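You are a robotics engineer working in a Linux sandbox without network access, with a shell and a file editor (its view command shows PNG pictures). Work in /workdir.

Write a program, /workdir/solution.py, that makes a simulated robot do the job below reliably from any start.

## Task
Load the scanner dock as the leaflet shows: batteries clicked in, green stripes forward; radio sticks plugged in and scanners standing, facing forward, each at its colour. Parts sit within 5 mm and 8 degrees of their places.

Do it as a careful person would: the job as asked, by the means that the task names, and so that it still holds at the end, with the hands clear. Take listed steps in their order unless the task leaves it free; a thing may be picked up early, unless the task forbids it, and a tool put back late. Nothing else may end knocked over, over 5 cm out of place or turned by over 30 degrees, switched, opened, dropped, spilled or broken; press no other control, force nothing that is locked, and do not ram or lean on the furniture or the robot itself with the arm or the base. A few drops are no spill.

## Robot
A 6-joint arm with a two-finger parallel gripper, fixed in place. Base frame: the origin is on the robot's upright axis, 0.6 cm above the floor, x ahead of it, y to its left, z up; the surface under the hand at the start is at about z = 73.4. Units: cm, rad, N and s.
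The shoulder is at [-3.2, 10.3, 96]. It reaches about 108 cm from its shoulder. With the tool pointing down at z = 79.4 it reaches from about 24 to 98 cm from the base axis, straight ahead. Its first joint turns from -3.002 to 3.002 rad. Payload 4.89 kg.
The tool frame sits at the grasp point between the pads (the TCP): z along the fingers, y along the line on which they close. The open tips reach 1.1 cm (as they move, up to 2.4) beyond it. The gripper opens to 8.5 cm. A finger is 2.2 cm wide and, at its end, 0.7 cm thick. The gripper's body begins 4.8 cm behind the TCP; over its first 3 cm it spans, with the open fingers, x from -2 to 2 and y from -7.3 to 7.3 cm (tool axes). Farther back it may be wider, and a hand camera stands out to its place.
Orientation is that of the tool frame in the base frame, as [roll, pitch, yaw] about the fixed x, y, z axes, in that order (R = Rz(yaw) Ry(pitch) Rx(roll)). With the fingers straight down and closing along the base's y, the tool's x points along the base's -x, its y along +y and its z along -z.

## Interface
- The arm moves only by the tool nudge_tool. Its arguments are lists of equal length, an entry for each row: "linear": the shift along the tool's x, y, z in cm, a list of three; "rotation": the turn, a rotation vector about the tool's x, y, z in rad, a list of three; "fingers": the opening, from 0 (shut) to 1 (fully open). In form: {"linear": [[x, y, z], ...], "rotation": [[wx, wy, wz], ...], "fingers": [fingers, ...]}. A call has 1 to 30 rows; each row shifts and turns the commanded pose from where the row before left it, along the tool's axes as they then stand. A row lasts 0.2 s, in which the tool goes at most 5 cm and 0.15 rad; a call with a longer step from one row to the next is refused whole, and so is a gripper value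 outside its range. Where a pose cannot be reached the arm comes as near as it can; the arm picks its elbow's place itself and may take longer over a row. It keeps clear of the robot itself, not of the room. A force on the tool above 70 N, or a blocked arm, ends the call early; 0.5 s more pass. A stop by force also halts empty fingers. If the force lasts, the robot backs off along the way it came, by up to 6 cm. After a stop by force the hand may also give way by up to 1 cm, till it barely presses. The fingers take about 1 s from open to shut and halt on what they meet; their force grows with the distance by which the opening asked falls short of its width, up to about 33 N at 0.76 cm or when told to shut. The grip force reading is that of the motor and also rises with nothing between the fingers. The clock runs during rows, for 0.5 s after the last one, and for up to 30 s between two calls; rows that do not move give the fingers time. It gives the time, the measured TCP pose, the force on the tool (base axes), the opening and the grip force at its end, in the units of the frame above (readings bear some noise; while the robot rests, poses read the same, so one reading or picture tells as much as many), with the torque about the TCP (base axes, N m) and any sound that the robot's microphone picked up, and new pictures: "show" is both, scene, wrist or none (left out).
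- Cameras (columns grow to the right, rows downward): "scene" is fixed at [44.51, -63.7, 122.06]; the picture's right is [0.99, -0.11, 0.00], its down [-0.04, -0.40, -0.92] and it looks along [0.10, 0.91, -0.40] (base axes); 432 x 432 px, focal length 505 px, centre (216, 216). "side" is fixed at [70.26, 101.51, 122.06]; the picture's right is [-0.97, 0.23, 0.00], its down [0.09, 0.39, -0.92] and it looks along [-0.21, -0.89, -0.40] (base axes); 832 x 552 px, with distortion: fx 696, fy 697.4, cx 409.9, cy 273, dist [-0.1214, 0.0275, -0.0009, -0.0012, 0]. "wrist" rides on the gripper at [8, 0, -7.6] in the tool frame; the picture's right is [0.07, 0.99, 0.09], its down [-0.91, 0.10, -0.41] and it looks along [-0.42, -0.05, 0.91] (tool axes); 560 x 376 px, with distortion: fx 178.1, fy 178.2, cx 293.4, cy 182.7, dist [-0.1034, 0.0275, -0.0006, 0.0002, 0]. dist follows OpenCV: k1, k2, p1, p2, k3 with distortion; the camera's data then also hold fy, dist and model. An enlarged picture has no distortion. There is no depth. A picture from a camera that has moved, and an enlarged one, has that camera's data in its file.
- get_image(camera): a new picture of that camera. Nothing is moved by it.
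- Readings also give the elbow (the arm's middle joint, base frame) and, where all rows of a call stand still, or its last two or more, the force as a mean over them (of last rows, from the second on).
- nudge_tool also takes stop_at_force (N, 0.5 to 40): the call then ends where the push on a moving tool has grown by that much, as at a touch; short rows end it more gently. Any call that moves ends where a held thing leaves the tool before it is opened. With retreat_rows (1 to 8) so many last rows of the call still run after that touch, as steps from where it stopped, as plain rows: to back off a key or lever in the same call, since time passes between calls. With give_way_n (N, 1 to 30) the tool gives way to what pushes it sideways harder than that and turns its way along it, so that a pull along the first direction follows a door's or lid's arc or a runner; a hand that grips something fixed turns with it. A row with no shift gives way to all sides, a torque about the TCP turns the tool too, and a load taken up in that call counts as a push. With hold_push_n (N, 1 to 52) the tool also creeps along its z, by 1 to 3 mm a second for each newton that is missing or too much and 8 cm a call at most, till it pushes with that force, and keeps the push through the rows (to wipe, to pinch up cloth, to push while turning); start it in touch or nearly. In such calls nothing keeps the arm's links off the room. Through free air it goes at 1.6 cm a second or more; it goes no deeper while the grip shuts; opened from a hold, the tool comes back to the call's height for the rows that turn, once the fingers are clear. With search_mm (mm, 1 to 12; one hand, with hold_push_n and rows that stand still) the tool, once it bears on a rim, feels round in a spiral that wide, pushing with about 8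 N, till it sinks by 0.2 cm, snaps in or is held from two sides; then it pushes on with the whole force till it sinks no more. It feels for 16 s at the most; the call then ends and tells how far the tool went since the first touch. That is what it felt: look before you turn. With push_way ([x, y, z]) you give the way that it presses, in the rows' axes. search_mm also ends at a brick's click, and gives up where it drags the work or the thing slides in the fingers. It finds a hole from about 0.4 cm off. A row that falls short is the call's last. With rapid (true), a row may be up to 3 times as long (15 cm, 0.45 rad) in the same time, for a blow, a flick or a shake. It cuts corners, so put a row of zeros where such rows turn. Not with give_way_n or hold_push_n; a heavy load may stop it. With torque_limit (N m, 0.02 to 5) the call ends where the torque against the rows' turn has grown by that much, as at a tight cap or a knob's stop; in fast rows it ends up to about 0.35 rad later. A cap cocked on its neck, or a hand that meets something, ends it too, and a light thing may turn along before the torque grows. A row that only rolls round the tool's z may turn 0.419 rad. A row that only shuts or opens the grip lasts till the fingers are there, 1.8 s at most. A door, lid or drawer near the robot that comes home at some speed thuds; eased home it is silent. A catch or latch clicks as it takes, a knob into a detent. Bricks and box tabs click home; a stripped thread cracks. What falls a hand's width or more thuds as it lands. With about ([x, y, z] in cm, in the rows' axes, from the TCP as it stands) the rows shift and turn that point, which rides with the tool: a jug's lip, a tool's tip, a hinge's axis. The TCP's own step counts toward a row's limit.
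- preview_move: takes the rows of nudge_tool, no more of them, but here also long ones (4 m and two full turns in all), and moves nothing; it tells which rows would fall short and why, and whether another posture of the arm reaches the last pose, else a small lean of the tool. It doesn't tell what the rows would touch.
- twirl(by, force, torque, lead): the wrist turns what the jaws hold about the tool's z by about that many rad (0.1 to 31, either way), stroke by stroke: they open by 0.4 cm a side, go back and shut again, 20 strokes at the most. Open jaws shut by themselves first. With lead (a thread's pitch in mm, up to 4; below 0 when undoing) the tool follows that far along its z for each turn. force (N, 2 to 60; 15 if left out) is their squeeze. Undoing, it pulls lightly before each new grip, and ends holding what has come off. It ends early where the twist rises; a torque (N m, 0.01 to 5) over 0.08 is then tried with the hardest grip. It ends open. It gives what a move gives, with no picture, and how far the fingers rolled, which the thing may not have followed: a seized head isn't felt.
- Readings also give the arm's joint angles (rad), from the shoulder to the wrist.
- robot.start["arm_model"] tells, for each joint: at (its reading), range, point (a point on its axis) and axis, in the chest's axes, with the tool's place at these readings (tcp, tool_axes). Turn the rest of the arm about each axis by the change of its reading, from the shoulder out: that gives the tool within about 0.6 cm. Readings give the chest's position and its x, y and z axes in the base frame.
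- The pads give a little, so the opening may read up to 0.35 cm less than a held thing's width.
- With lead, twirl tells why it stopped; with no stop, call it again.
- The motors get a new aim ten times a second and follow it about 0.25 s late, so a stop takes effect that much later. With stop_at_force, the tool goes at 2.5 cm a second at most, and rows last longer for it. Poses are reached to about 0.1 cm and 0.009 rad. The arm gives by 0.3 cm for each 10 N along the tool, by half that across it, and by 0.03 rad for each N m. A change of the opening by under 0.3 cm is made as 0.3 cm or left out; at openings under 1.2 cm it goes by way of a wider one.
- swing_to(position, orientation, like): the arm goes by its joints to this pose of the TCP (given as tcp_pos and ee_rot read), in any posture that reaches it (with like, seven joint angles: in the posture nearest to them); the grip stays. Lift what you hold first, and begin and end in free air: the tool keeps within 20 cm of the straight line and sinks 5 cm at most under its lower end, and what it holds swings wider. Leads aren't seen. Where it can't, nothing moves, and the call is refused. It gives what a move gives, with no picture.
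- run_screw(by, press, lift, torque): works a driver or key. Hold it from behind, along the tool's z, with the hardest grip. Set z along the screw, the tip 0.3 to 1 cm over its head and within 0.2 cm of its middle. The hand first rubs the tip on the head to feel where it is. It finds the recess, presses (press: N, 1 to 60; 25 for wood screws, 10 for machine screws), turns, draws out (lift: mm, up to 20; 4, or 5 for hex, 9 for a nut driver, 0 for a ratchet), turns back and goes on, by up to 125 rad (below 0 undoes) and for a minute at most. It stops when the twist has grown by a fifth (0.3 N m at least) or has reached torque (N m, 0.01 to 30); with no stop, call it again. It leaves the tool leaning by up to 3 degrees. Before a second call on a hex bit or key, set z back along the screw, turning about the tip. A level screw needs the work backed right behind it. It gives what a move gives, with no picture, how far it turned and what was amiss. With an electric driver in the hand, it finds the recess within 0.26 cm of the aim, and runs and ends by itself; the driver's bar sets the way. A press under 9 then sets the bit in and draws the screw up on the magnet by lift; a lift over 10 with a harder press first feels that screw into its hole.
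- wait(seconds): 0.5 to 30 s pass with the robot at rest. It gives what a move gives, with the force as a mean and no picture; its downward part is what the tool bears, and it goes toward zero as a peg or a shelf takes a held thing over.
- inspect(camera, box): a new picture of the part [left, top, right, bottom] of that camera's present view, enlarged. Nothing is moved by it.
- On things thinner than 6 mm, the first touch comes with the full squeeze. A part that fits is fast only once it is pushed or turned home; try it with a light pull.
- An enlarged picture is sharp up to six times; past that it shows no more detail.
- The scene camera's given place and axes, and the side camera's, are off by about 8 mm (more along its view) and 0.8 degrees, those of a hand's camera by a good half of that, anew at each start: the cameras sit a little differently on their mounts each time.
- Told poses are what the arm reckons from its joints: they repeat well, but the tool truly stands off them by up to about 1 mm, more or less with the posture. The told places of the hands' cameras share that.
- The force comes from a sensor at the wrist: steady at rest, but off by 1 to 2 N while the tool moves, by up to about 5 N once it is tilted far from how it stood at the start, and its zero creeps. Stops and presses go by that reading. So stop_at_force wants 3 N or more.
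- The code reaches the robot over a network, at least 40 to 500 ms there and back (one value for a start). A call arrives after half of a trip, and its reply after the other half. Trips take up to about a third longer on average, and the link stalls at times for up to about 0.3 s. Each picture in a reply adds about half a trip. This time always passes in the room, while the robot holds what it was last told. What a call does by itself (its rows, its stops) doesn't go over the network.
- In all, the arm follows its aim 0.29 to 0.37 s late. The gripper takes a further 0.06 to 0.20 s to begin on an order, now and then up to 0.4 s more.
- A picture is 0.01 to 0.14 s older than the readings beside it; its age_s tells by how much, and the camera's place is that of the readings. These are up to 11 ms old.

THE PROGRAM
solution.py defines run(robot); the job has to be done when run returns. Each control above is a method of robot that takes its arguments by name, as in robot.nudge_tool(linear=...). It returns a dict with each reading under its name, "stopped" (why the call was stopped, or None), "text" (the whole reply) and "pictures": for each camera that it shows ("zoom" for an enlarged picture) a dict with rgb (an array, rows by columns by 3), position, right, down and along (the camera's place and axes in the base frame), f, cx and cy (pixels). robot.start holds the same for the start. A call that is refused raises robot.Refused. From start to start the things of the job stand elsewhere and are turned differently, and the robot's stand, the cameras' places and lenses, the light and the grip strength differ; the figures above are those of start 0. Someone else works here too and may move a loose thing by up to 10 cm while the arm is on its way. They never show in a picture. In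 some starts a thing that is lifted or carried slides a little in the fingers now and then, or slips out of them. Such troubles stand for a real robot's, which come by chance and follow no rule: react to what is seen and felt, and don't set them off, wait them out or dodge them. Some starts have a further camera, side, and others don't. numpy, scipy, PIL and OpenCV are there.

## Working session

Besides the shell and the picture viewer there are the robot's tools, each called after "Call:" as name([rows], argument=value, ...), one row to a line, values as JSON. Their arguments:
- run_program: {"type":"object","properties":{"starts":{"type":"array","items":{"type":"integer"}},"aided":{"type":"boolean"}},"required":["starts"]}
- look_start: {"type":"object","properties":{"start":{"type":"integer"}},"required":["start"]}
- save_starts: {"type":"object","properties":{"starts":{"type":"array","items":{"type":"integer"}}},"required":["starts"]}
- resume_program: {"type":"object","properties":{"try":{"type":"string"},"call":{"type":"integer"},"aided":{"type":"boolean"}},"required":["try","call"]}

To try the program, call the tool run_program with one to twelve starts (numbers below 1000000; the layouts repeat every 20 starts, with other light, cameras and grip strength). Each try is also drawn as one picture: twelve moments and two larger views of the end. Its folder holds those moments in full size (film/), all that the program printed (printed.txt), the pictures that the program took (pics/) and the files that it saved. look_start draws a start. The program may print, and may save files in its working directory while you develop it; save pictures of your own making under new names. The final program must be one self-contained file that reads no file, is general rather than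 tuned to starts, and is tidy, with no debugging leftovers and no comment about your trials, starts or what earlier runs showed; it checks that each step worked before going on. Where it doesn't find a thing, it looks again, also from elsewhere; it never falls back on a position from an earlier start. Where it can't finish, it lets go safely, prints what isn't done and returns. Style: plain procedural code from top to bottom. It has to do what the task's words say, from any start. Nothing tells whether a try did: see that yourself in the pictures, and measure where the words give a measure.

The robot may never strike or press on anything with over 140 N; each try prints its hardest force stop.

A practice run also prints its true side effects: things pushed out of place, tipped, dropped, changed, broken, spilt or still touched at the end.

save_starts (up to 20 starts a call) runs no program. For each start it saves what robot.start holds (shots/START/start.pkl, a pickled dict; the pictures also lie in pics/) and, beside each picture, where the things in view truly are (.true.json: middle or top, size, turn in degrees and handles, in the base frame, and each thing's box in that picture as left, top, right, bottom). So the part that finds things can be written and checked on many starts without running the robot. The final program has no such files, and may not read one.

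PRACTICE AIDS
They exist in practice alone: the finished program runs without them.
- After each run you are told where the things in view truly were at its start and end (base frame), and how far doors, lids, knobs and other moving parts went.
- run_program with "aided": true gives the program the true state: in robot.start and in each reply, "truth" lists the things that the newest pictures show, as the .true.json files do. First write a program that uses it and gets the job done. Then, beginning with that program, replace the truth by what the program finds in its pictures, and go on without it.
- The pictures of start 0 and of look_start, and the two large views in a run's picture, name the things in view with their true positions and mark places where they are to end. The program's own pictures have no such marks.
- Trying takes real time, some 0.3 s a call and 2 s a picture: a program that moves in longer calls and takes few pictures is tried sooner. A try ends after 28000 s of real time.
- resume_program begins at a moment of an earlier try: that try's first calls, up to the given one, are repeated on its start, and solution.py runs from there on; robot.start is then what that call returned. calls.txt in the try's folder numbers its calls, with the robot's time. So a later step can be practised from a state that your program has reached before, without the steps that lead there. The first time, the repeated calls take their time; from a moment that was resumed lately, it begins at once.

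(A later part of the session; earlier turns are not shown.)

Call:
run_program(starts=[711,712,713,714,715,716,717,718,719,720])

```text
start 711: the program ran to its end; ended at 457 s after 279 calls; force stops 0; side effects: none; picture: runs/048_start711/film.png
truly, at the start (base frame, cm): scanner dock middle [65.2, -43.6, 76.8], turned -123.0 degrees; yellow stocktake scanner middle [88.9, -21.0, 82.1], turned -138.0 degrees; blue stocktake scanner middle [81.7, -27.3, 82.1], turned -138.0 degrees; scanner battery middle [46.0, -60.7, 77.4], turned 54.0 degrees; scanner battery middle [42.8, -65.0, 77.4], turned 56.0 degrees; scanner battery middle [39.6, -69.4, 77.4], turned 54.0 degrees; yellow radio stick middle [35.9, -64.3, 76.6], turned 54.0 degrees; blue radio stick middle [40.0, -58.6, 76.6], turned 54.0 degrees; battery holder middle [40.4, -63.2, 74.8], turned -126.0 degrees; scanner dock leaflet middle [76.6, -63.6, 86.8], turned -137.0 degrees; scanner holder middle [86.7, -25.7, 75.2], turned -138.0 degrees
truly, at the end (base frame, cm): scanner dock middle [65.2, -43.6, 76.8], turned -123.0 degrees; yellow stocktake scanner middle [72.2, -33.3, 84.7], turned -123.0 degrees; blue stocktake scanner middle [58.6, -54.1, 84.7], turned -123.0 degrees; scanner battery middle [70.8, -40.8, 80.0], turned -123.0 degrees; scanner battery middle [67.9, -45.3, 80.0], turned -123.0 degrees; scanner battery middle [64.9, -49.8, 80.0], turned -123.0 degrees; yellow radio stick middle [65.2, -37.0, 78.3], turned 147.0 degrees; blue radio stick middle [59.2, -46.2, 78.3], turned 147.0 degrees; scanner dock leaflet middle [76.6, -63.6, 86.8], turned -137.0 degrees; scanner holder middle [86.7, -25.7, 75.2], turned -138.0 degrees; battery holder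 middle [40.4, -63.3, 74.8], turned -126.0 degrees
All parts are seated in the dock.

start 712: the program ran to its end; ended at 480 s after 275 calls; force stops 0; side effects: none; picture: runs/048_start712/film.png
truly, at the start (base frame, cm): scanner dock middle [66.9, 11.9, 77.5], turned -91.0 degrees; yellow stocktake scanner middle [64.3, 48.2, 82.8], turned -113.0 degrees; blue stocktake scanner middle [60.6, 39.3, 82.8], turned -113.0 degrees; scanner battery middle [63.7, -10.8, 78.1], turned 91.0 degrees; scanner battery middle [63.7, -16.2, 78.1], turned -89.0 degrees; scanner battery middle [63.8, -21.6, 78.1], turned 91.0 degrees; yellow radio stick middle [57.8, -19.8, 77.3], turned 91.0 degrees; blue radio stick middle [57.7, -12.8, 77.3], turned -87.0 degrees; scanner holder middle [64.3, 43.0, 75.9], turned -113.0 degrees
truly, at the end (base frame, cm): scanner dock middle [66.9, 11.9, 77.5], turned -91.0 degrees; yellow stocktake scanner middle [67.2, 24.4, 85.4], turned -91.0 degrees; blue stocktake scanner middle [66.5, -0.5, 85.4], turned -91.0 degrees; scanner battery middle [70.2, 17.3, 80.8], turned -91.0 degrees; scanner battery middle [70.0, 6.5, 80.7], turned -91.0 degrees; scanner battery middle [70.1, 11.9, 80.8], turned -91.0 degrees; yellow radio stick middle [63.4, 17.5, 79.0], turned 179.0 degrees; blue radio stick middle [63.2, 6.5, 79.0], turned -1.0 degrees; scanner dock leaflet middle [87.9, 16.8, 87.5], turned -96.0 degrees; battery holder middle [60.6, -16.3, 75.5], turned -89.0 degrees; scanner holder middle [64.3, 43.0, 75.9], turned -113.0 degrees
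All parts are seated in the dock.

start 713: the program ran to its end; ended at 568 s after 279 calls; force stops 0; side effects: none; picture: runs/048_start713/film.png
truly, at the start (base frame, cm): scanner dock middle [69.4, -19.3, 77.4], turned -134.0 degrees; yellow stocktake scanner middle [88.6, 8.4, 82.7], turned -114.0 degrees; blue stocktake scanner middle [84.7, -0.4, 82.7], turned -114.0 degrees; scanner battery middle [55.0, -41.4, 78.0], turned 48.0 degrees; scanner battery middle [51.4, -45.5, 78.0], turned -132.0 degrees; scanner battery middle [47.9, -49.5, 78.0], turned 48.0 degrees; yellow radio stick middle [44.6, -44.1, 77.2], turned -135.0 degrees; blue radio stick middle [49.3, -38.9, 77.2], turned 48.0 degrees
truly, at the end (base frame, cm): scanner dock middle [69.4, -19.3, 77.4], turned -134.0 degrees; yellow stocktake scanner middle [78.2, -10.6, 85.3], turned -134.0 degrees; blue stocktake scanner middle [61.0, -28.3, 85.3], turned -134.0 degrees; scanner battery middle [75.5, -17.6, 80.6], turned -134.0 degrees; scanner battery middle [68.0, -25.4, 80.6], turned -134.0 degrees; scanner battery middle [71.7, -21.5, 80.6], turned -134.0 degrees; yellow radio stick middle [70.7, -12.9, 78.9], turned -44.0 degrees; blue radio stick middle [63.1, -20.8, 78.9], turned 136.0 degrees; scanner dock leaflet middle [92.3, -31.7, 87.4], turned -126.0 degrees; battery holder middle [49.2, -43.5, 75.4], turned -132.0 degrees; scanner holder middle [88.5, 3.2, 75.8], turned -114.0 degrees
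All parts are seated in the dock.

start 714: the program ran to its end; ended at 632 s after 332 calls; force stops 0; side effects: none; picture: runs/048_start714/film.png
truly, at the start (base frame, cm): scanner dock middle [78.1, -26.8, 77.1], turned -122.0 degrees; yellow stocktake scanner middle [94.9, -10.4, 82.3], turned -124.0 degrees; blue stocktake scanner middle [100.3, -2.4, 82.3], turned -125.0 degrees; scanner battery middle [62.9, -51.1, 77.7], turned 43.0 degrees; scanner battery middle [58.9, -54.7, 77.7], turned -137.0 degrees; scanner battery middle [55.0, -58.4, 77.7], turned 43.0 degrees; yellow radio stick middle [52.3, -52.7, 76.8], turned 43.0 degrees; blue radio stick middle [57.4, -47.9, 76.8], turned 43.0 degrees
truly, at the end (base frame, cm): scanner dock middle [78.1, -26.8, 77.1], turned -122.0 degrees; yellow stocktake scanner middle [84.9, -16.3, 84.9], turned -122.0 degrees; blue stocktake scanner middle [71.7, -37.3, 84.9], turned -122.0 degrees; scanner battery middle [80.8, -28.5, 80.3], turned -122.0 degrees; scanner battery middle [78.0, -33.1, 80.3], turned -122.0 degrees; scanner battery middle [83.7, -23.9, 80.3], turned -122.0 degrees; yellow radio stick middle [78.0, -20.2, 78.5], turned 148.0 degrees; blue radio stick middle [72.2, -29.5, 78.5], turned 148.0 degrees; scanner dock leaflet middle [90.8, -49.3, 87.0], turned -123.0 degrees; battery holder middle [56.9, -52.5, 75.1], turned -137.0 degrees; scanner holder middle [99.4, -7.6, 75.5], turned -124.0 degrees
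yellow scanner: it slid too far in the fingers
yellow scanner: it slid too far in the fingers
All parts are seated in the dock.

start 715: the program ran to its end; ended at 568 s after 306 calls; force stops 0; side effects: none; picture: runs/048_start715/film.png
truly, at the start (base frame, cm): scanner dock middle [77.1, -25.7, 76.7], turned 76.0 degrees; yellow stocktake scanner middle [100.6, -1.8, 81.9], turned -118.0 degrees; blue stocktake scanner middle [96.1, -10.3, 81.9], turned -119.0 degrees; scanner battery middle [66.3, -49.2, 77.3], turned 38.0 degrees; scanner battery middle [62.0, -52.5, 77.3], turned -142.0 degrees; scanner battery middle [57.7, -55.8, 77.3], turned -144.0 degrees; yellow radio stick middle [61.1, -45.6, 76.4], turned 38.0 degrees; blue radio stick middle [55.6, -49.9, 76.4], turned 38.0 degrees
truly, at the end (base frame, cm): scanner dock middle [77.1, -25.7, 76.7], turned 76.0 degrees; yellow stocktake scanner middle [73.9, -37.8, 84.5], turned 75.0 degrees; blue stocktake scanner middle [80.2, -13.7, 84.5], turned 76.0 degrees; scanner battery middle [75.4, -19.7, 79.9], turned 76.0 degrees; scanner battery middle [74.0, -25.0, 79.9], turned 76.0 degrees; scanner battery middle [72.7, -30.2, 79.9], turned 76.0 degrees; yellow radio stick middle [79.3, -32.0, 78.2], turned -14.0 degrees; blue radio stick middle [82.0, -21.3, 78.2], turned 166.0 degrees; battery holder middle [60.2, -50.2, 74.7], turned -142.0 degrees; scanner dock leaflet middle [98.5, -44.8, 86.7], turned -128.0 degrees
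All parts are seated in the dock.

start 716: the program ran to its end; ended at 506 s after 291 calls; force stops 0; side effects: none; picture: runs/048_start716/film.png
truly, at the start (base frame, cm): scanner dock middle [64.5, 23.8, 76.5], turned -127.0 degrees; yellow stocktake scanner middle [67.2, 47.0, 81.8], turned -94.0 degrees; blue stocktake scanner middle [67.8, 56.6, 81.8], turned -94.0 degrees; scanner battery middle [72.4, -3.0, 77.1], turned 98.0 degrees; scanner battery middle [73.2, -8.4, 77.1], turned -82.0 degrees; scanner battery middle [73.9, -13.7, 77.1], turned 98.0 degrees; yellow radio stick middle [67.7, -12.7, 76.3], turned -85.0 degrees; blue radio stick middle [66.8, -5.8, 76.3], turned 98.0 degrees; battery holder middle [70.2, -8.8, 74.5], turned -82.0 degrees; duster middle [55.2, -51.5, 75.2], its own corners [[54.1, -53.8, 73.5], [65.6, -57.4, 73.5], [52.9, -36.5, 73.7], [39.8, -53.7, 73.7]], 37% lying open
truly, at the end (base frame, cm): scanner dock middle [64.5, 23.8, 76.5], turned -127.0 degrees; yellow stocktake scanner middle [72.1, 33.6, 84.4], turned -127.0 degrees; blue stocktake scanner middle [57.2, 13.8, 84.4], turned -127.0 degrees; scanner battery middle [70.3, 26.2, 79.7], turned -127.0 degrees; scanner battery middle [67.1, 21.9, 79.7], turned -127.0 degrees; scanner battery middle [63.8, 17.6, 79.7], turned -127.0 degrees; yellow radio stick middle [64.9, 30.4, 78.0], turned -37.0 degrees; blue radio stick middle [58.3, 21.6, 78.0], turned 144.0 degrees; scanner dock leaflet middle [91.6, 13.6, 86.5], turned -91.0 degrees; battery holder middle [70.3, -8.8, 74.5], turned -82.0 degrees; scanner holder middle [69.5, 51.6, 74.9], turned -94.0 degrees
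All parts are seated in the dock.

start 717: the program ran to its end; ended at 523 s after 283 calls; force stops 0; side effects: none; picture: runs/048_start717/film.png
truly, at the start (base frame, cm): scanner dock middle [66.5, -44.3, 76.7], turned -134.0 degrees; yellow stocktake scanner middle [90.2, -15.3, 82.0], turned -134.0 degrees; blue stocktake scanner middle [83.4, -22.2, 82.0], turned -134.0 degrees; scanner battery middle [50.3, -60.9, 77.3], turned 31.0 degrees; scanner battery middle [45.6, -63.7, 77.3], turned -149.0 degrees; scanner battery middle [41.0, -66.5, 77.3], turned 31.0 degrees; yellow radio stick middle [45.5, -56.7, 76.5], turned -149.0 degrees; blue radio stick middle [39.5, -60.3, 76.5], turned -153.0 degrees; scanner holder middle [88.3, -20.2, 75.1], turned -134.0 degrees
truly, at the end (base frame, cm): scanner dock middle [66.5, -44.3, 76.7], turned -134.0 degrees; yellow stocktake scanner middle [75.2, -35.4, 84.6], turned -134.0 degrees; blue stocktake scanner middle [58.1, -53.4, 84.6], turned -134.0 degrees; scanner battery middle [68.8, -46.6, 79.9], turned -134.0 degrees; scanner battery middle [65.1, -50.5, 79.9], turned -134.0 degrees; scanner battery middle [72.5, -42.7, 79.9], turned -134.0 degrees; yellow radio stick middle [67.7, -37.9, 78.2], turned -44.0 degrees; blue radio stick middle [60.1, -45.8, 78.2], turned -43.0 degrees; scanner dock leaflet middle [86.2, -56.6, 86.7], turned -147.0 degrees; battery holder middle [44.1, -61.1, 74.7], turned -149.0 degrees; scanner holder middle [88.3, -20.2, 75.1], turned -134.0 degrees
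All parts are seated in the dock.

start 718: the program ran to its end; ended at 454 s after 279 calls; force stops 0; side effects: none; picture: runs/048_start718/film.png
truly, at the start (base frame, cm): scanner dock middle [65.4, 25.2, 78.0], turned -88.0 degrees; yellow stocktake scanner middle [65.3, 62.4, 83.2], turned -91.0 degrees; blue stocktake scanner middle [65.1, 52.8, 83.2], turned -91.0 degrees; scanner battery middle [66.1, -0.3, 78.6], turned 85.0 degrees; scanner battery middle [65.6, -5.7, 78.6], turned -95.0 degrees; scanner battery middle [65.1, -11.0, 78.6], turned 85.0 degrees; yellow radio stick middle [59.9, -1.6, 77.7], turned 85.0 degrees; blue radio stick middle [59.3, -8.6, 77.7], turned 85.0 degrees; scanner holder middle [67.3, 57.6, 76.4], turned -91.0 degrees
truly, at the end (base frame, cm): scanner dock middle [65.4, 25.2, 78.0], turned -88.0 degrees; yellow stocktake scanner middle [65.1, 37.6, 85.8], turned -88.0 degrees; blue stocktake scanner middle [65.9, 12.8, 85.8], turned -88.0 degrees; scanner battery middle [68.4, 30.7, 81.2], turned -88.0 degrees; scanner battery middle [68.7, 19.9, 81.2], turned -88.0 degrees; scanner battery middle [68.6, 25.3, 81.2], turned -88.0 degrees; yellow radio stick middle [61.6, 30.6, 79.4], turned -178.0 degrees; blue radio stick middle [62.0, 19.6, 79.4], turned -178.0 degrees; scanner dock leaflet middle [89.4, 17.2, 88.0], turned -93.0 degrees; battery holder middle [62.6, -5.4, 76.0], turned -95.0 degrees
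All parts are seated in the dock.

start 719: the program ran to its end; ended at 564 s after 291 calls; force stops 0; side effects: none; picture: runs/048_start719/film.png
truly, at the start (base frame, cm): scanner dock middle [69.3, -25.6, 77.0], turned -45.0 degrees; yellow stocktake scanner middle [94.2, -9.2, 82.3], turned -164.0 degrees; blue stocktake scanner middle [85.0, -11.9, 82.3], turned -164.0 degrees; scanner battery middle [51.2, -51.1, 77.6], turned 50.0 degrees; scanner battery middle [47.7, -55.2, 77.6], turned -130.0 degrees; scanner battery middle [44.2, -59.4, 77.6], turned 50.0 degrees; yellow radio stick middle [45.4, -48.7, 76.8], turned -130.0 degrees; blue radio stick middle [40.9, -54.1, 76.8], turned 51.0 degrees
truly, at the end (base frame, cm): scanner dock middle [69.3, -25.6, 77.0], turned -45.0 degrees; yellow stocktake scanner middle [60.7, -16.6, 84.9], turned -46.0 degrees; blue stocktake scanner middle [78.2, -34.3, 84.9], turned -45.0 degrees; scanner battery middle [75.4, -27.2, 80.2], turned -45.0 degrees; scanner battery middle [71.6, -23.3, 80.2], turned -45.0 degrees; scanner battery middle [67.8, -19.5, 80.2], turned -45.0 degrees; yellow radio stick middle [62.9, -24.2, 78.5], turned 45.0 degrees; blue radio stick middle [70.6, -32.0, 78.5], turned -135.0 degrees; scanner holder middle [90.2, -12.6, 75.4], turned -164.0 degrees; scanner dock leaflet middle [93.6, -43.5, 87.0], turned -137.0 degrees
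All parts are seated in the dock.

start 720: the program ran to its end; ended at 570 s after 316 calls; force stops 0; side effects: none; picture: runs/048_start720/film.png
truly, at the start (base frame, cm): scanner dock middle [66.6, 19.4, 77.0], turned 99.0 degrees; yellow stocktake scanner middle [63.1, 44.9, 82.2], turned -94.0 degrees; blue stocktake scanner middle [63.9, 54.5, 82.2], turned -94.0 degrees; scanner battery middle [63.5, -6.0, 77.6], turned 94.0 degrees; scanner battery middle [63.9, -11.4, 77.6], turned -86.0 degrees; scanner battery middle [64.3, -16.8, 77.6], turned 94.0 degrees; yellow radio stick middle [58.1, -15.3, 76.7], turned 94.0 degrees; blue radio stick middle [57.6, -8.4, 76.7], turned 94.0 degrees; battery holder middle [60.9, -11.6, 75.0], turned -86.0 degrees; duster middle [41.0, -50.9, 75.7], its own corners [[39.5, -53.0, 73.9], [50.3, -58.4, 73.9], [41.2, -35.8, 74.2], [25.4, -50.5, 74.2]], 37% lying open
truly, at the end (base frame, cm): scanner dock middle [66.6, 19.4, 77.0], turned 99.0 degrees; yellow stocktake scanner middle [68.4, 7.1, 84.8], turned 99.0 degrees; blue stocktake scanner middle [64.5, 31.6, 84.8], turned 99.0 degrees; scanner battery middle [64.3, 13.6, 80.2], turned 99.0 degrees; scanner battery middle [62.6, 24.2, 80.2], turned 98.0 degrees; scanner battery middle [63.4, 18.9, 80.2], turned 98.0 degrees; yellow radio stick middle [71.0, 14.5, 78.4], turned -171.0 degrees; blue radio stick middle [69.3, 25.4, 78.4], turned -171.0 degrees; scanner dock leaflet middle [88.3, 26.4, 86.9], turned -85.0 degrees; battery holder middle [60.8, -11.7, 75.0], turned -87.0 degrees; scanner holder middle [65.5, 49.5, 75.4], turned -94.0 degrees
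All parts are seated in the dock.
```

```bash
cd /workdir && ls runs/047_start601 && cat meas.py && head -c 700 t037.txt
```

```text
calls.txt
film
film.png
pics
printed.txt
solution.py
import sys, numpy as np
# line: start | dock | ys | bs | b | b | b | ystick | bstick   (x y z yaw)
for line in open(sys.argv[1]):
    if not line.strip(): continue
    f=[np.array(p.split(),float) for p in line.split('|')]
    d=f[1]; a=np.radians(d[3]); R=np.array([[np.cos(a),np.sin(a),0],[-np.sin(a),np.cos(a),0],[0,0,1]])
    rel=[R@(p[:3]-d[:3]) for p in f[2:]]; yaw=[p[3]-d[3] for p in f[2:]]
    order=2+np.argsort([r[0] for r in rel[2:5]])
    rel=rel[:2]+[rel[i] for i in order]+rel[5:]
    goal=[(-12.4,.12,7.85),(12.4,.12,7.85),(-5.4,3.2,3.2),(0,3.2,3.2),(5.4,3.2,3.2),(-5.5,-3.6,1.45),(5.5,-3.6,1.45)]
    dist=[10*np.linalg.norm(r-g) for r,g in zip(rel,goal)]
    ang=[abs((y+180)%360-180) for y in yaw[:5]]+[abs(y%180-90) for y in yaw[5:]]
    print(int(f[0][0]),'mm',np.round(dist,1),'deg',max(ang),'OK' if max(dist)<5 and max(ang)<8 else 'FAIL')
211|65.2 -43.6 76.9 -123|72.1 -33.4 84.8 -123|58.6 -54.1 84.7 -123|70.8 -40.8 80.1 -123|67.9 -45.3 80.1 -123|64.9 -49.8 80.1 -123|65.2 -37.0 78.4 147|59.2 -46.2 78.4 147
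212|66.9 11.9 77.8 -91|67.2 24.3 85.7 -91|66.8 -0.6 85.6 -91|70.2 17.3 81.0 -91|70.0 6.5 81.0 -91|70.1 11.9 81.0 -91|63.4 17.5 79.3 179|63.2 6.5 79.3 -1
213|69.4 -19.3 77.6 -134|78.2 -10.6 85.4 -134|60.9 -28.3 85.4 -134|75.5 -17.6 80.8 -134|68.0 -25.4 80.8 -134|71.7 -21.5 80.8 -134|70.7 -12.9 79.0 -44|63.0 -20.8 79.0 136
214|78.1 -26.8 78.1 -122|84.9 -16.4 85.9 -122|71.7 -37.4 85.9 -122|80.8 -28.5 81.3 -122|78.0 -33.1 81.3 -122|83.7 -23.9 81.3 -122|78.0 -20.2 79.5 148|72.2 -29.5 79.5 148
215|77.1 -25.7 77.1 76|73.9 -37.7 85.
```

```bash
cd /workdir && cat > t047.txt <<'E'
601|59.8 -32.7 76.8 143|69.6 -40.3 84.7 143|49.8 -25.4 84.7 143|53.5 -32.1 80.0 144|57.8 -35.3 80.0 144|62.2 -38.5 80.0 144|66.3 -33.1 78.3 54|57.5 -26.6 78.3 -126
602|71.4 -26.6 78.0 -124|78.4 -16.5 85.9 -124|64.7 -37.1 85.9 -124|77.1 -23.9 81.2 -124|71.1 -32.9 81.2 -124|74.1 -28.4 81.2 -124|71.5 -20.1 79.5 -34|65.4 -29.2 79.5 -33
603|69.3 12.9 77.6 -78|66.9 25.0 85.4 -78|72.1 0.8 85.5 -77|71.3 18.9 80.8 -78|73.6 8.3 80.8 -78|72.4 13.6 80.8 -78|64.6 17.5 79.1 -168|67.0 6.8 79.1 -168
604|70.2 -30.0 78.0 -140|79.8 -22.1 85.8 -140|60.8 -38.2 85.8 -139|76.4 -28.9 81.2 -140|68.2 -35.9 81.2 -140|72.3 -32.4 81.2 -139|72.1 -23.7 79.4 131|63.7 -30.8 79.4 130
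605|60.1 35.7 76.5 -97|61.7 48.0 84.4 -97|58.6 23.3 84.4 -97|62.5 30.0 79.7 -97|63.9 40.7 79.7 -97|63.2 35.3 79.7 -97|57.2 41.7 78.0 173|55.8 30.7 78.0 173
606|65.0 -35.5 76.4 34|54.7 -42.4 84.2 35|75.1 -28.4 84.2 34|58.7 -36.0 79.6 35|67.6 -29.9 79.6 34|63.2 -32.9 79.6 34|62.5 -41.6 77.8 124|71.6 -35.4 77.8 124
607|59.3 -35.8 78.1 -141|69.0 -28.0 85.9 -141|49.7 -43.7 85.9 -141|57.1 -41.7 81.3 -141|61.3 -38.2 81.3 -141|65.5 -34.8 81.3 -141|61.3 -29.5 79.5 -51|52.8 -36.5 79.5 -51
608|72.7 -33.3 76.8 -126|80.2 -23.4 84.7 -126|65.5 -43.3 84.7 -127|75.3 -35.2 80.1 -126|72.1 -39.5 80.1 -126|78.5 -30.8 80.0 -126|73.1 -26.7 78.3 144|66.6 -35.6 78.3 -36
609|76.1 -34.6 77.6 -125|83.4 -24.4 85.5 -125|69.1 -44.8 85.5 -125|81.8 -32.0 80.8 -125|75.6 -40.8 80.8 -125|78.7 -36.4 80.8 -125|76.3 -28.0 79.1 145|70.0 -37.0 79.1 -35
610|62.7 30.3 78.0 -107|66.5 42.2 85.9 -107|59.2 18.4 85.9 -107|67.3 34.6 81.2 -107|65.7 29.4 81.2 -107|64.2 24.2 81.2 -106|60.9 36.6 79.5 -17|57.6 26.1 79.5 163
711|65.2 -43.6 76.8 -123|72.2 -33.3 84.7 -123|58.6 -54.1 84.7 -123|70.8 -40.8 80.0 -123|67.9 -45.3 80.0 -123|64.9 -49.8 80.0 -123|65.2 -37.0 78.3 147|59.2 -46.2 78.3 147
712|66.9 11.9 77.5 -91|67.2 24.4 85.4 -91|66.5 -0.5 85.4 -91|70.2 17.3 80.8 -91|70.0 6.5 80.7 -91|70.1 11.9 80.8 -91|63.4 17.5 79.0 179|63.2 6.5 79.0 -1
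713|69.4 -19.3 77.4 -134|78.2 -10.6 85.3 -134|61.0 -28.3 85.3 -134|75.5 -17.6 80.6 -134|68.0 -25.4 80.6 -134|71.7 -21.5 80.6 -134|70.7 -12.9 78.9 -44|63.1 -20.8 78.9 136
714|78.1 -26.8 77.1 -122|84.9 -16.3 84.9 -122|71.7 -37.3 84.9 -122|80.8 -28.5 80.3 -122|78.0 -33.1 80.3 -122|83.7 -23.9 80.3 -122|78.0 -20.2 78.5 148|72.2 -29.5 78.5 148
715|77.1 -25.7 76.7 76|73.9 -37.8 84.5 75|80.2 -13.7 84.5 76|75.4 -19.7 79.9 76|74.0 -25.0 79.9 76|72.7 -30.2 79.9 76|79.3 -32.0 78.2 -14|82.0 -21.3 78.2 166
716|64.5 23.8 76.5 -127|72.1 33.6 84.4 -127|57.2 13.8 84.4 -127|70.3 26.2 79.7 -127|67.1 21.9 79.7 -127|63.8 17.6 79.7 -127|64.9 30.4 78.0 -37|58.3 21.6 78.0 144
717|66.5 -44.3 76.7 -134|75.2 -35.4 84.6 -134|58.1 -53.4 84.6 -134|68.8 -46.6 79.9 -134|65.1 -50.5 79.9 -134|72.5 -42.7 79.9 -134|67.7 -37.9 78.2 -44|60.1 -45.8 78.2 -43
718|65.4 25.2 78.0 -88|65.1 37.6 85.8 -88|65.9 12.8 85.8 -88|68.4 30.7 81.2 -88|68.7 19.9 81.2 -88|68.6 25.3 81.2 -88|61.6 30.6 79.4 -178|62.0 19.6 79.4 -178
719|69.3 -25.6 77.0 -45|60.7 -16.6 84.9 -46|78.2 -34.3 84.9 -45|75.4 -27.2 80.2 -45|71.6 -23.3 80.2 -45|67.8 -19.5 80.2 -45|62.9 -24.2 78.5 45|70.6 -32.0 78.5 -135
720|66.6 19.4 77.0 99|68.4 7.1 84.8 99|64.5 31.6 84.8 99|64.3 13.6 80.2 99|62.6 24.2 80.2 98|63.4 18.9 80.2 98|71.0 14.5 78.4 -171|69.3 25.4 78.4 -171
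E
python meas.py t047.txt; cmp solution.py runs/048_start720/solution.py && cmp solution.py runs/047_start601/solution.py && echo identical; grep -il thud runs/047_*/calls.txt runs/048_*/calls.txt; grep -n -i "thud\|left the tool" runs/047_start609/calls.txt | cut -c1-260
```

```text
601 mm [0.7 0.9 0.1 0.9 1.1 0.8 1.2] deg 1.0 OK
602 mm [1.3 2.1 0.3 0.5 0.7 0.9 0.9] deg 1.0 OK
603 mm [1.  1.2 0.5 0.5 0.5 0.7 1. ] deg 1.0 OK
604 mm [0.6 1.5 0.8 0.7 0.8 0.5 0.6] deg 1.0 OK
605 mm [0.6 1.4 0.5 0.8 1.3 1.1 0.8] deg 0.0 OK
606 mm [0.9 1.4 1.4 0.5 1.1 0.8 0.6] deg 1.0 OK
607 mm [1.  0.6 0.9 0.9 0.2 0.7 0.7] deg 0.0 OK
608 mm [1.4 1.1 0.4 1.  1.1 1.  0.8] deg 1.0 OK
609 mm [1.5 0.6 0.2 0.4 0.6 0.6 0.6] deg 0.0 OK
610 mm [1.1 0.5 0.8 0.7 0.2 0.6 0.7] deg 1.0 OK
711 mm [1.6 0.8 0.3 0.5 0.8 0.6 0.7] deg 0.0 OK
712 mm [1.2 3.1 1.2 1.1 0.6 0.6 0.6] deg 0.0 OK
713 mm [1.8 1.4 0.6 0.2 0.5 1.  1.3] deg 0.0 OK
714 mm [1.4 1.2 0.3 0.1 0.5 0.7 1. ] deg 0.0 OK
715 mm [1.4 2.3 0.4 0.7 1.  1.1 1.1] deg 1.0 OK
716 mm [0.7 0.9 0.1 0.5 0.4 0.7 0.6] deg 1.0 OK
717 mm [0.8 1.7 0.8 0.8 1.  0.8 0.7] deg 1.0 OK
718 mm [0.5 0.7 0.1 0.1 0.9 0.6 0.6] deg 0.0 OK
719 mm [1.8 0.7 0.6 0.5 0.5 0.8 0.7] deg 1.0 OK
720 mm [0.6 0.7 0.4 0.4 0.3 0.6 0.5] deg 1.0 OK
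identical
```

View /workdir/runs/047_start609/film.png

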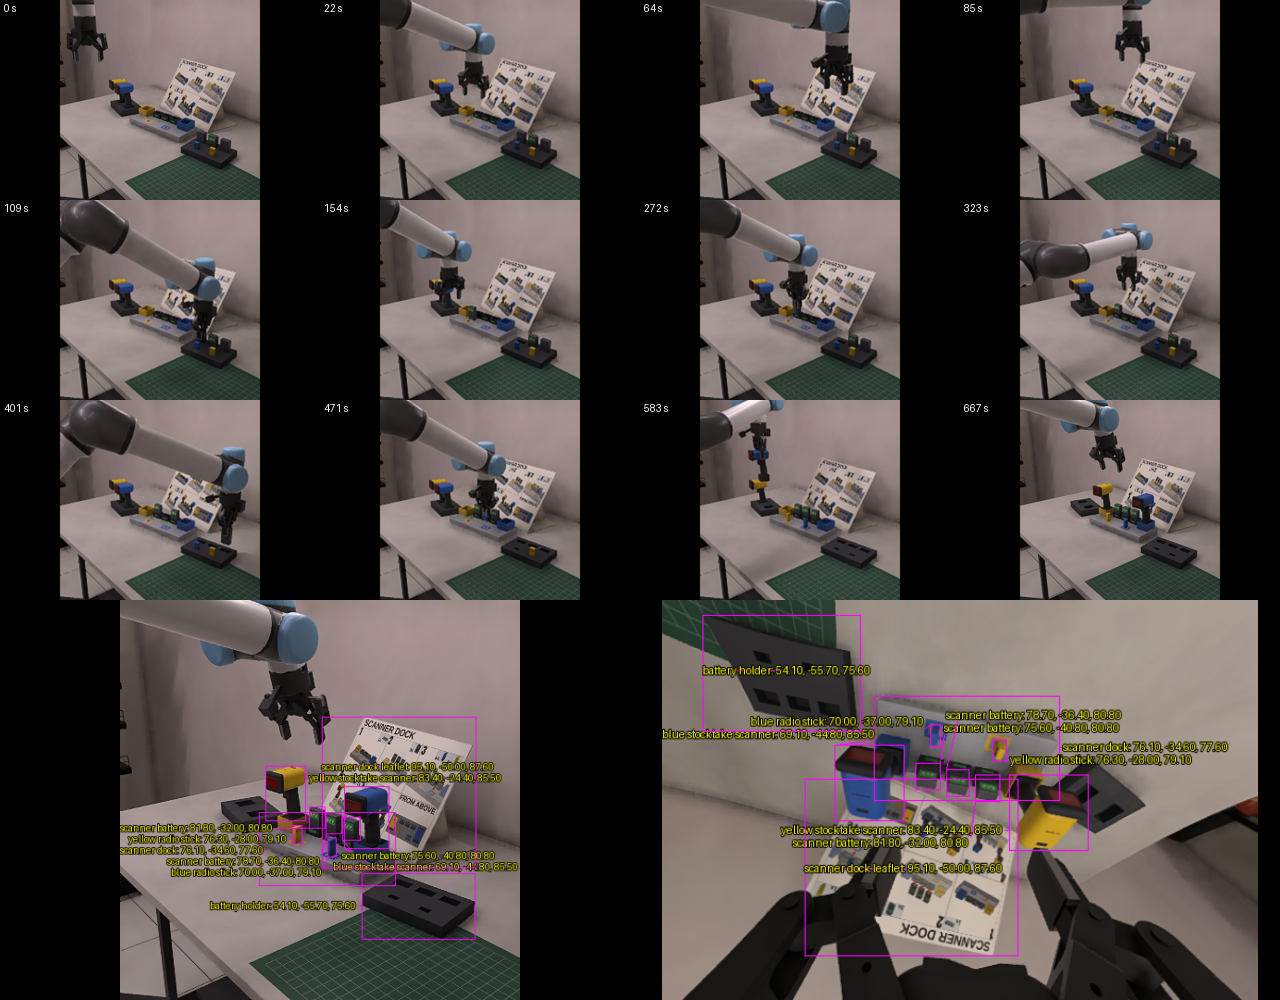

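View /workdir/runs/048_start714/film.png

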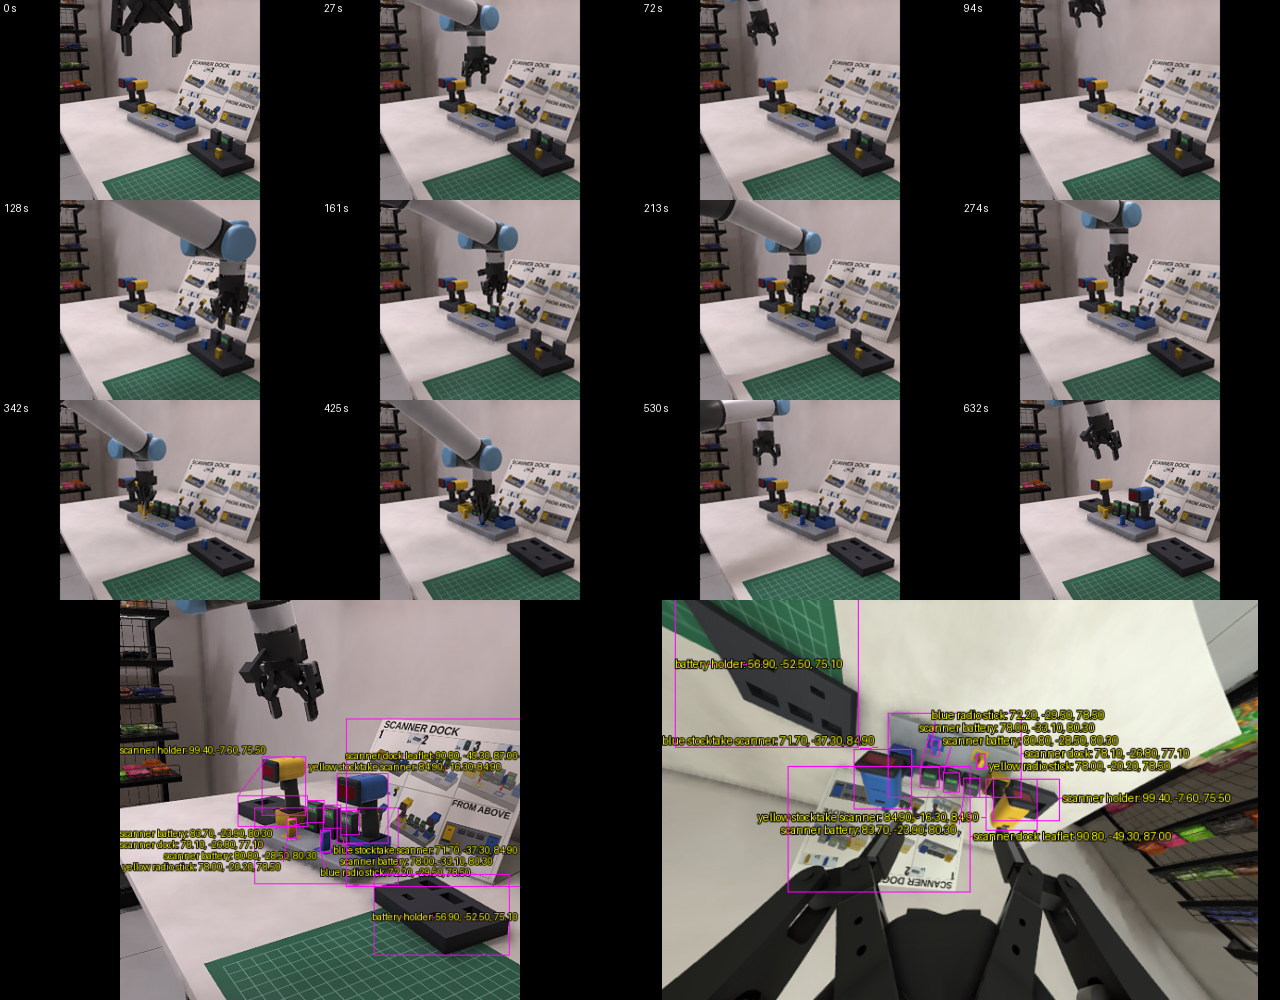

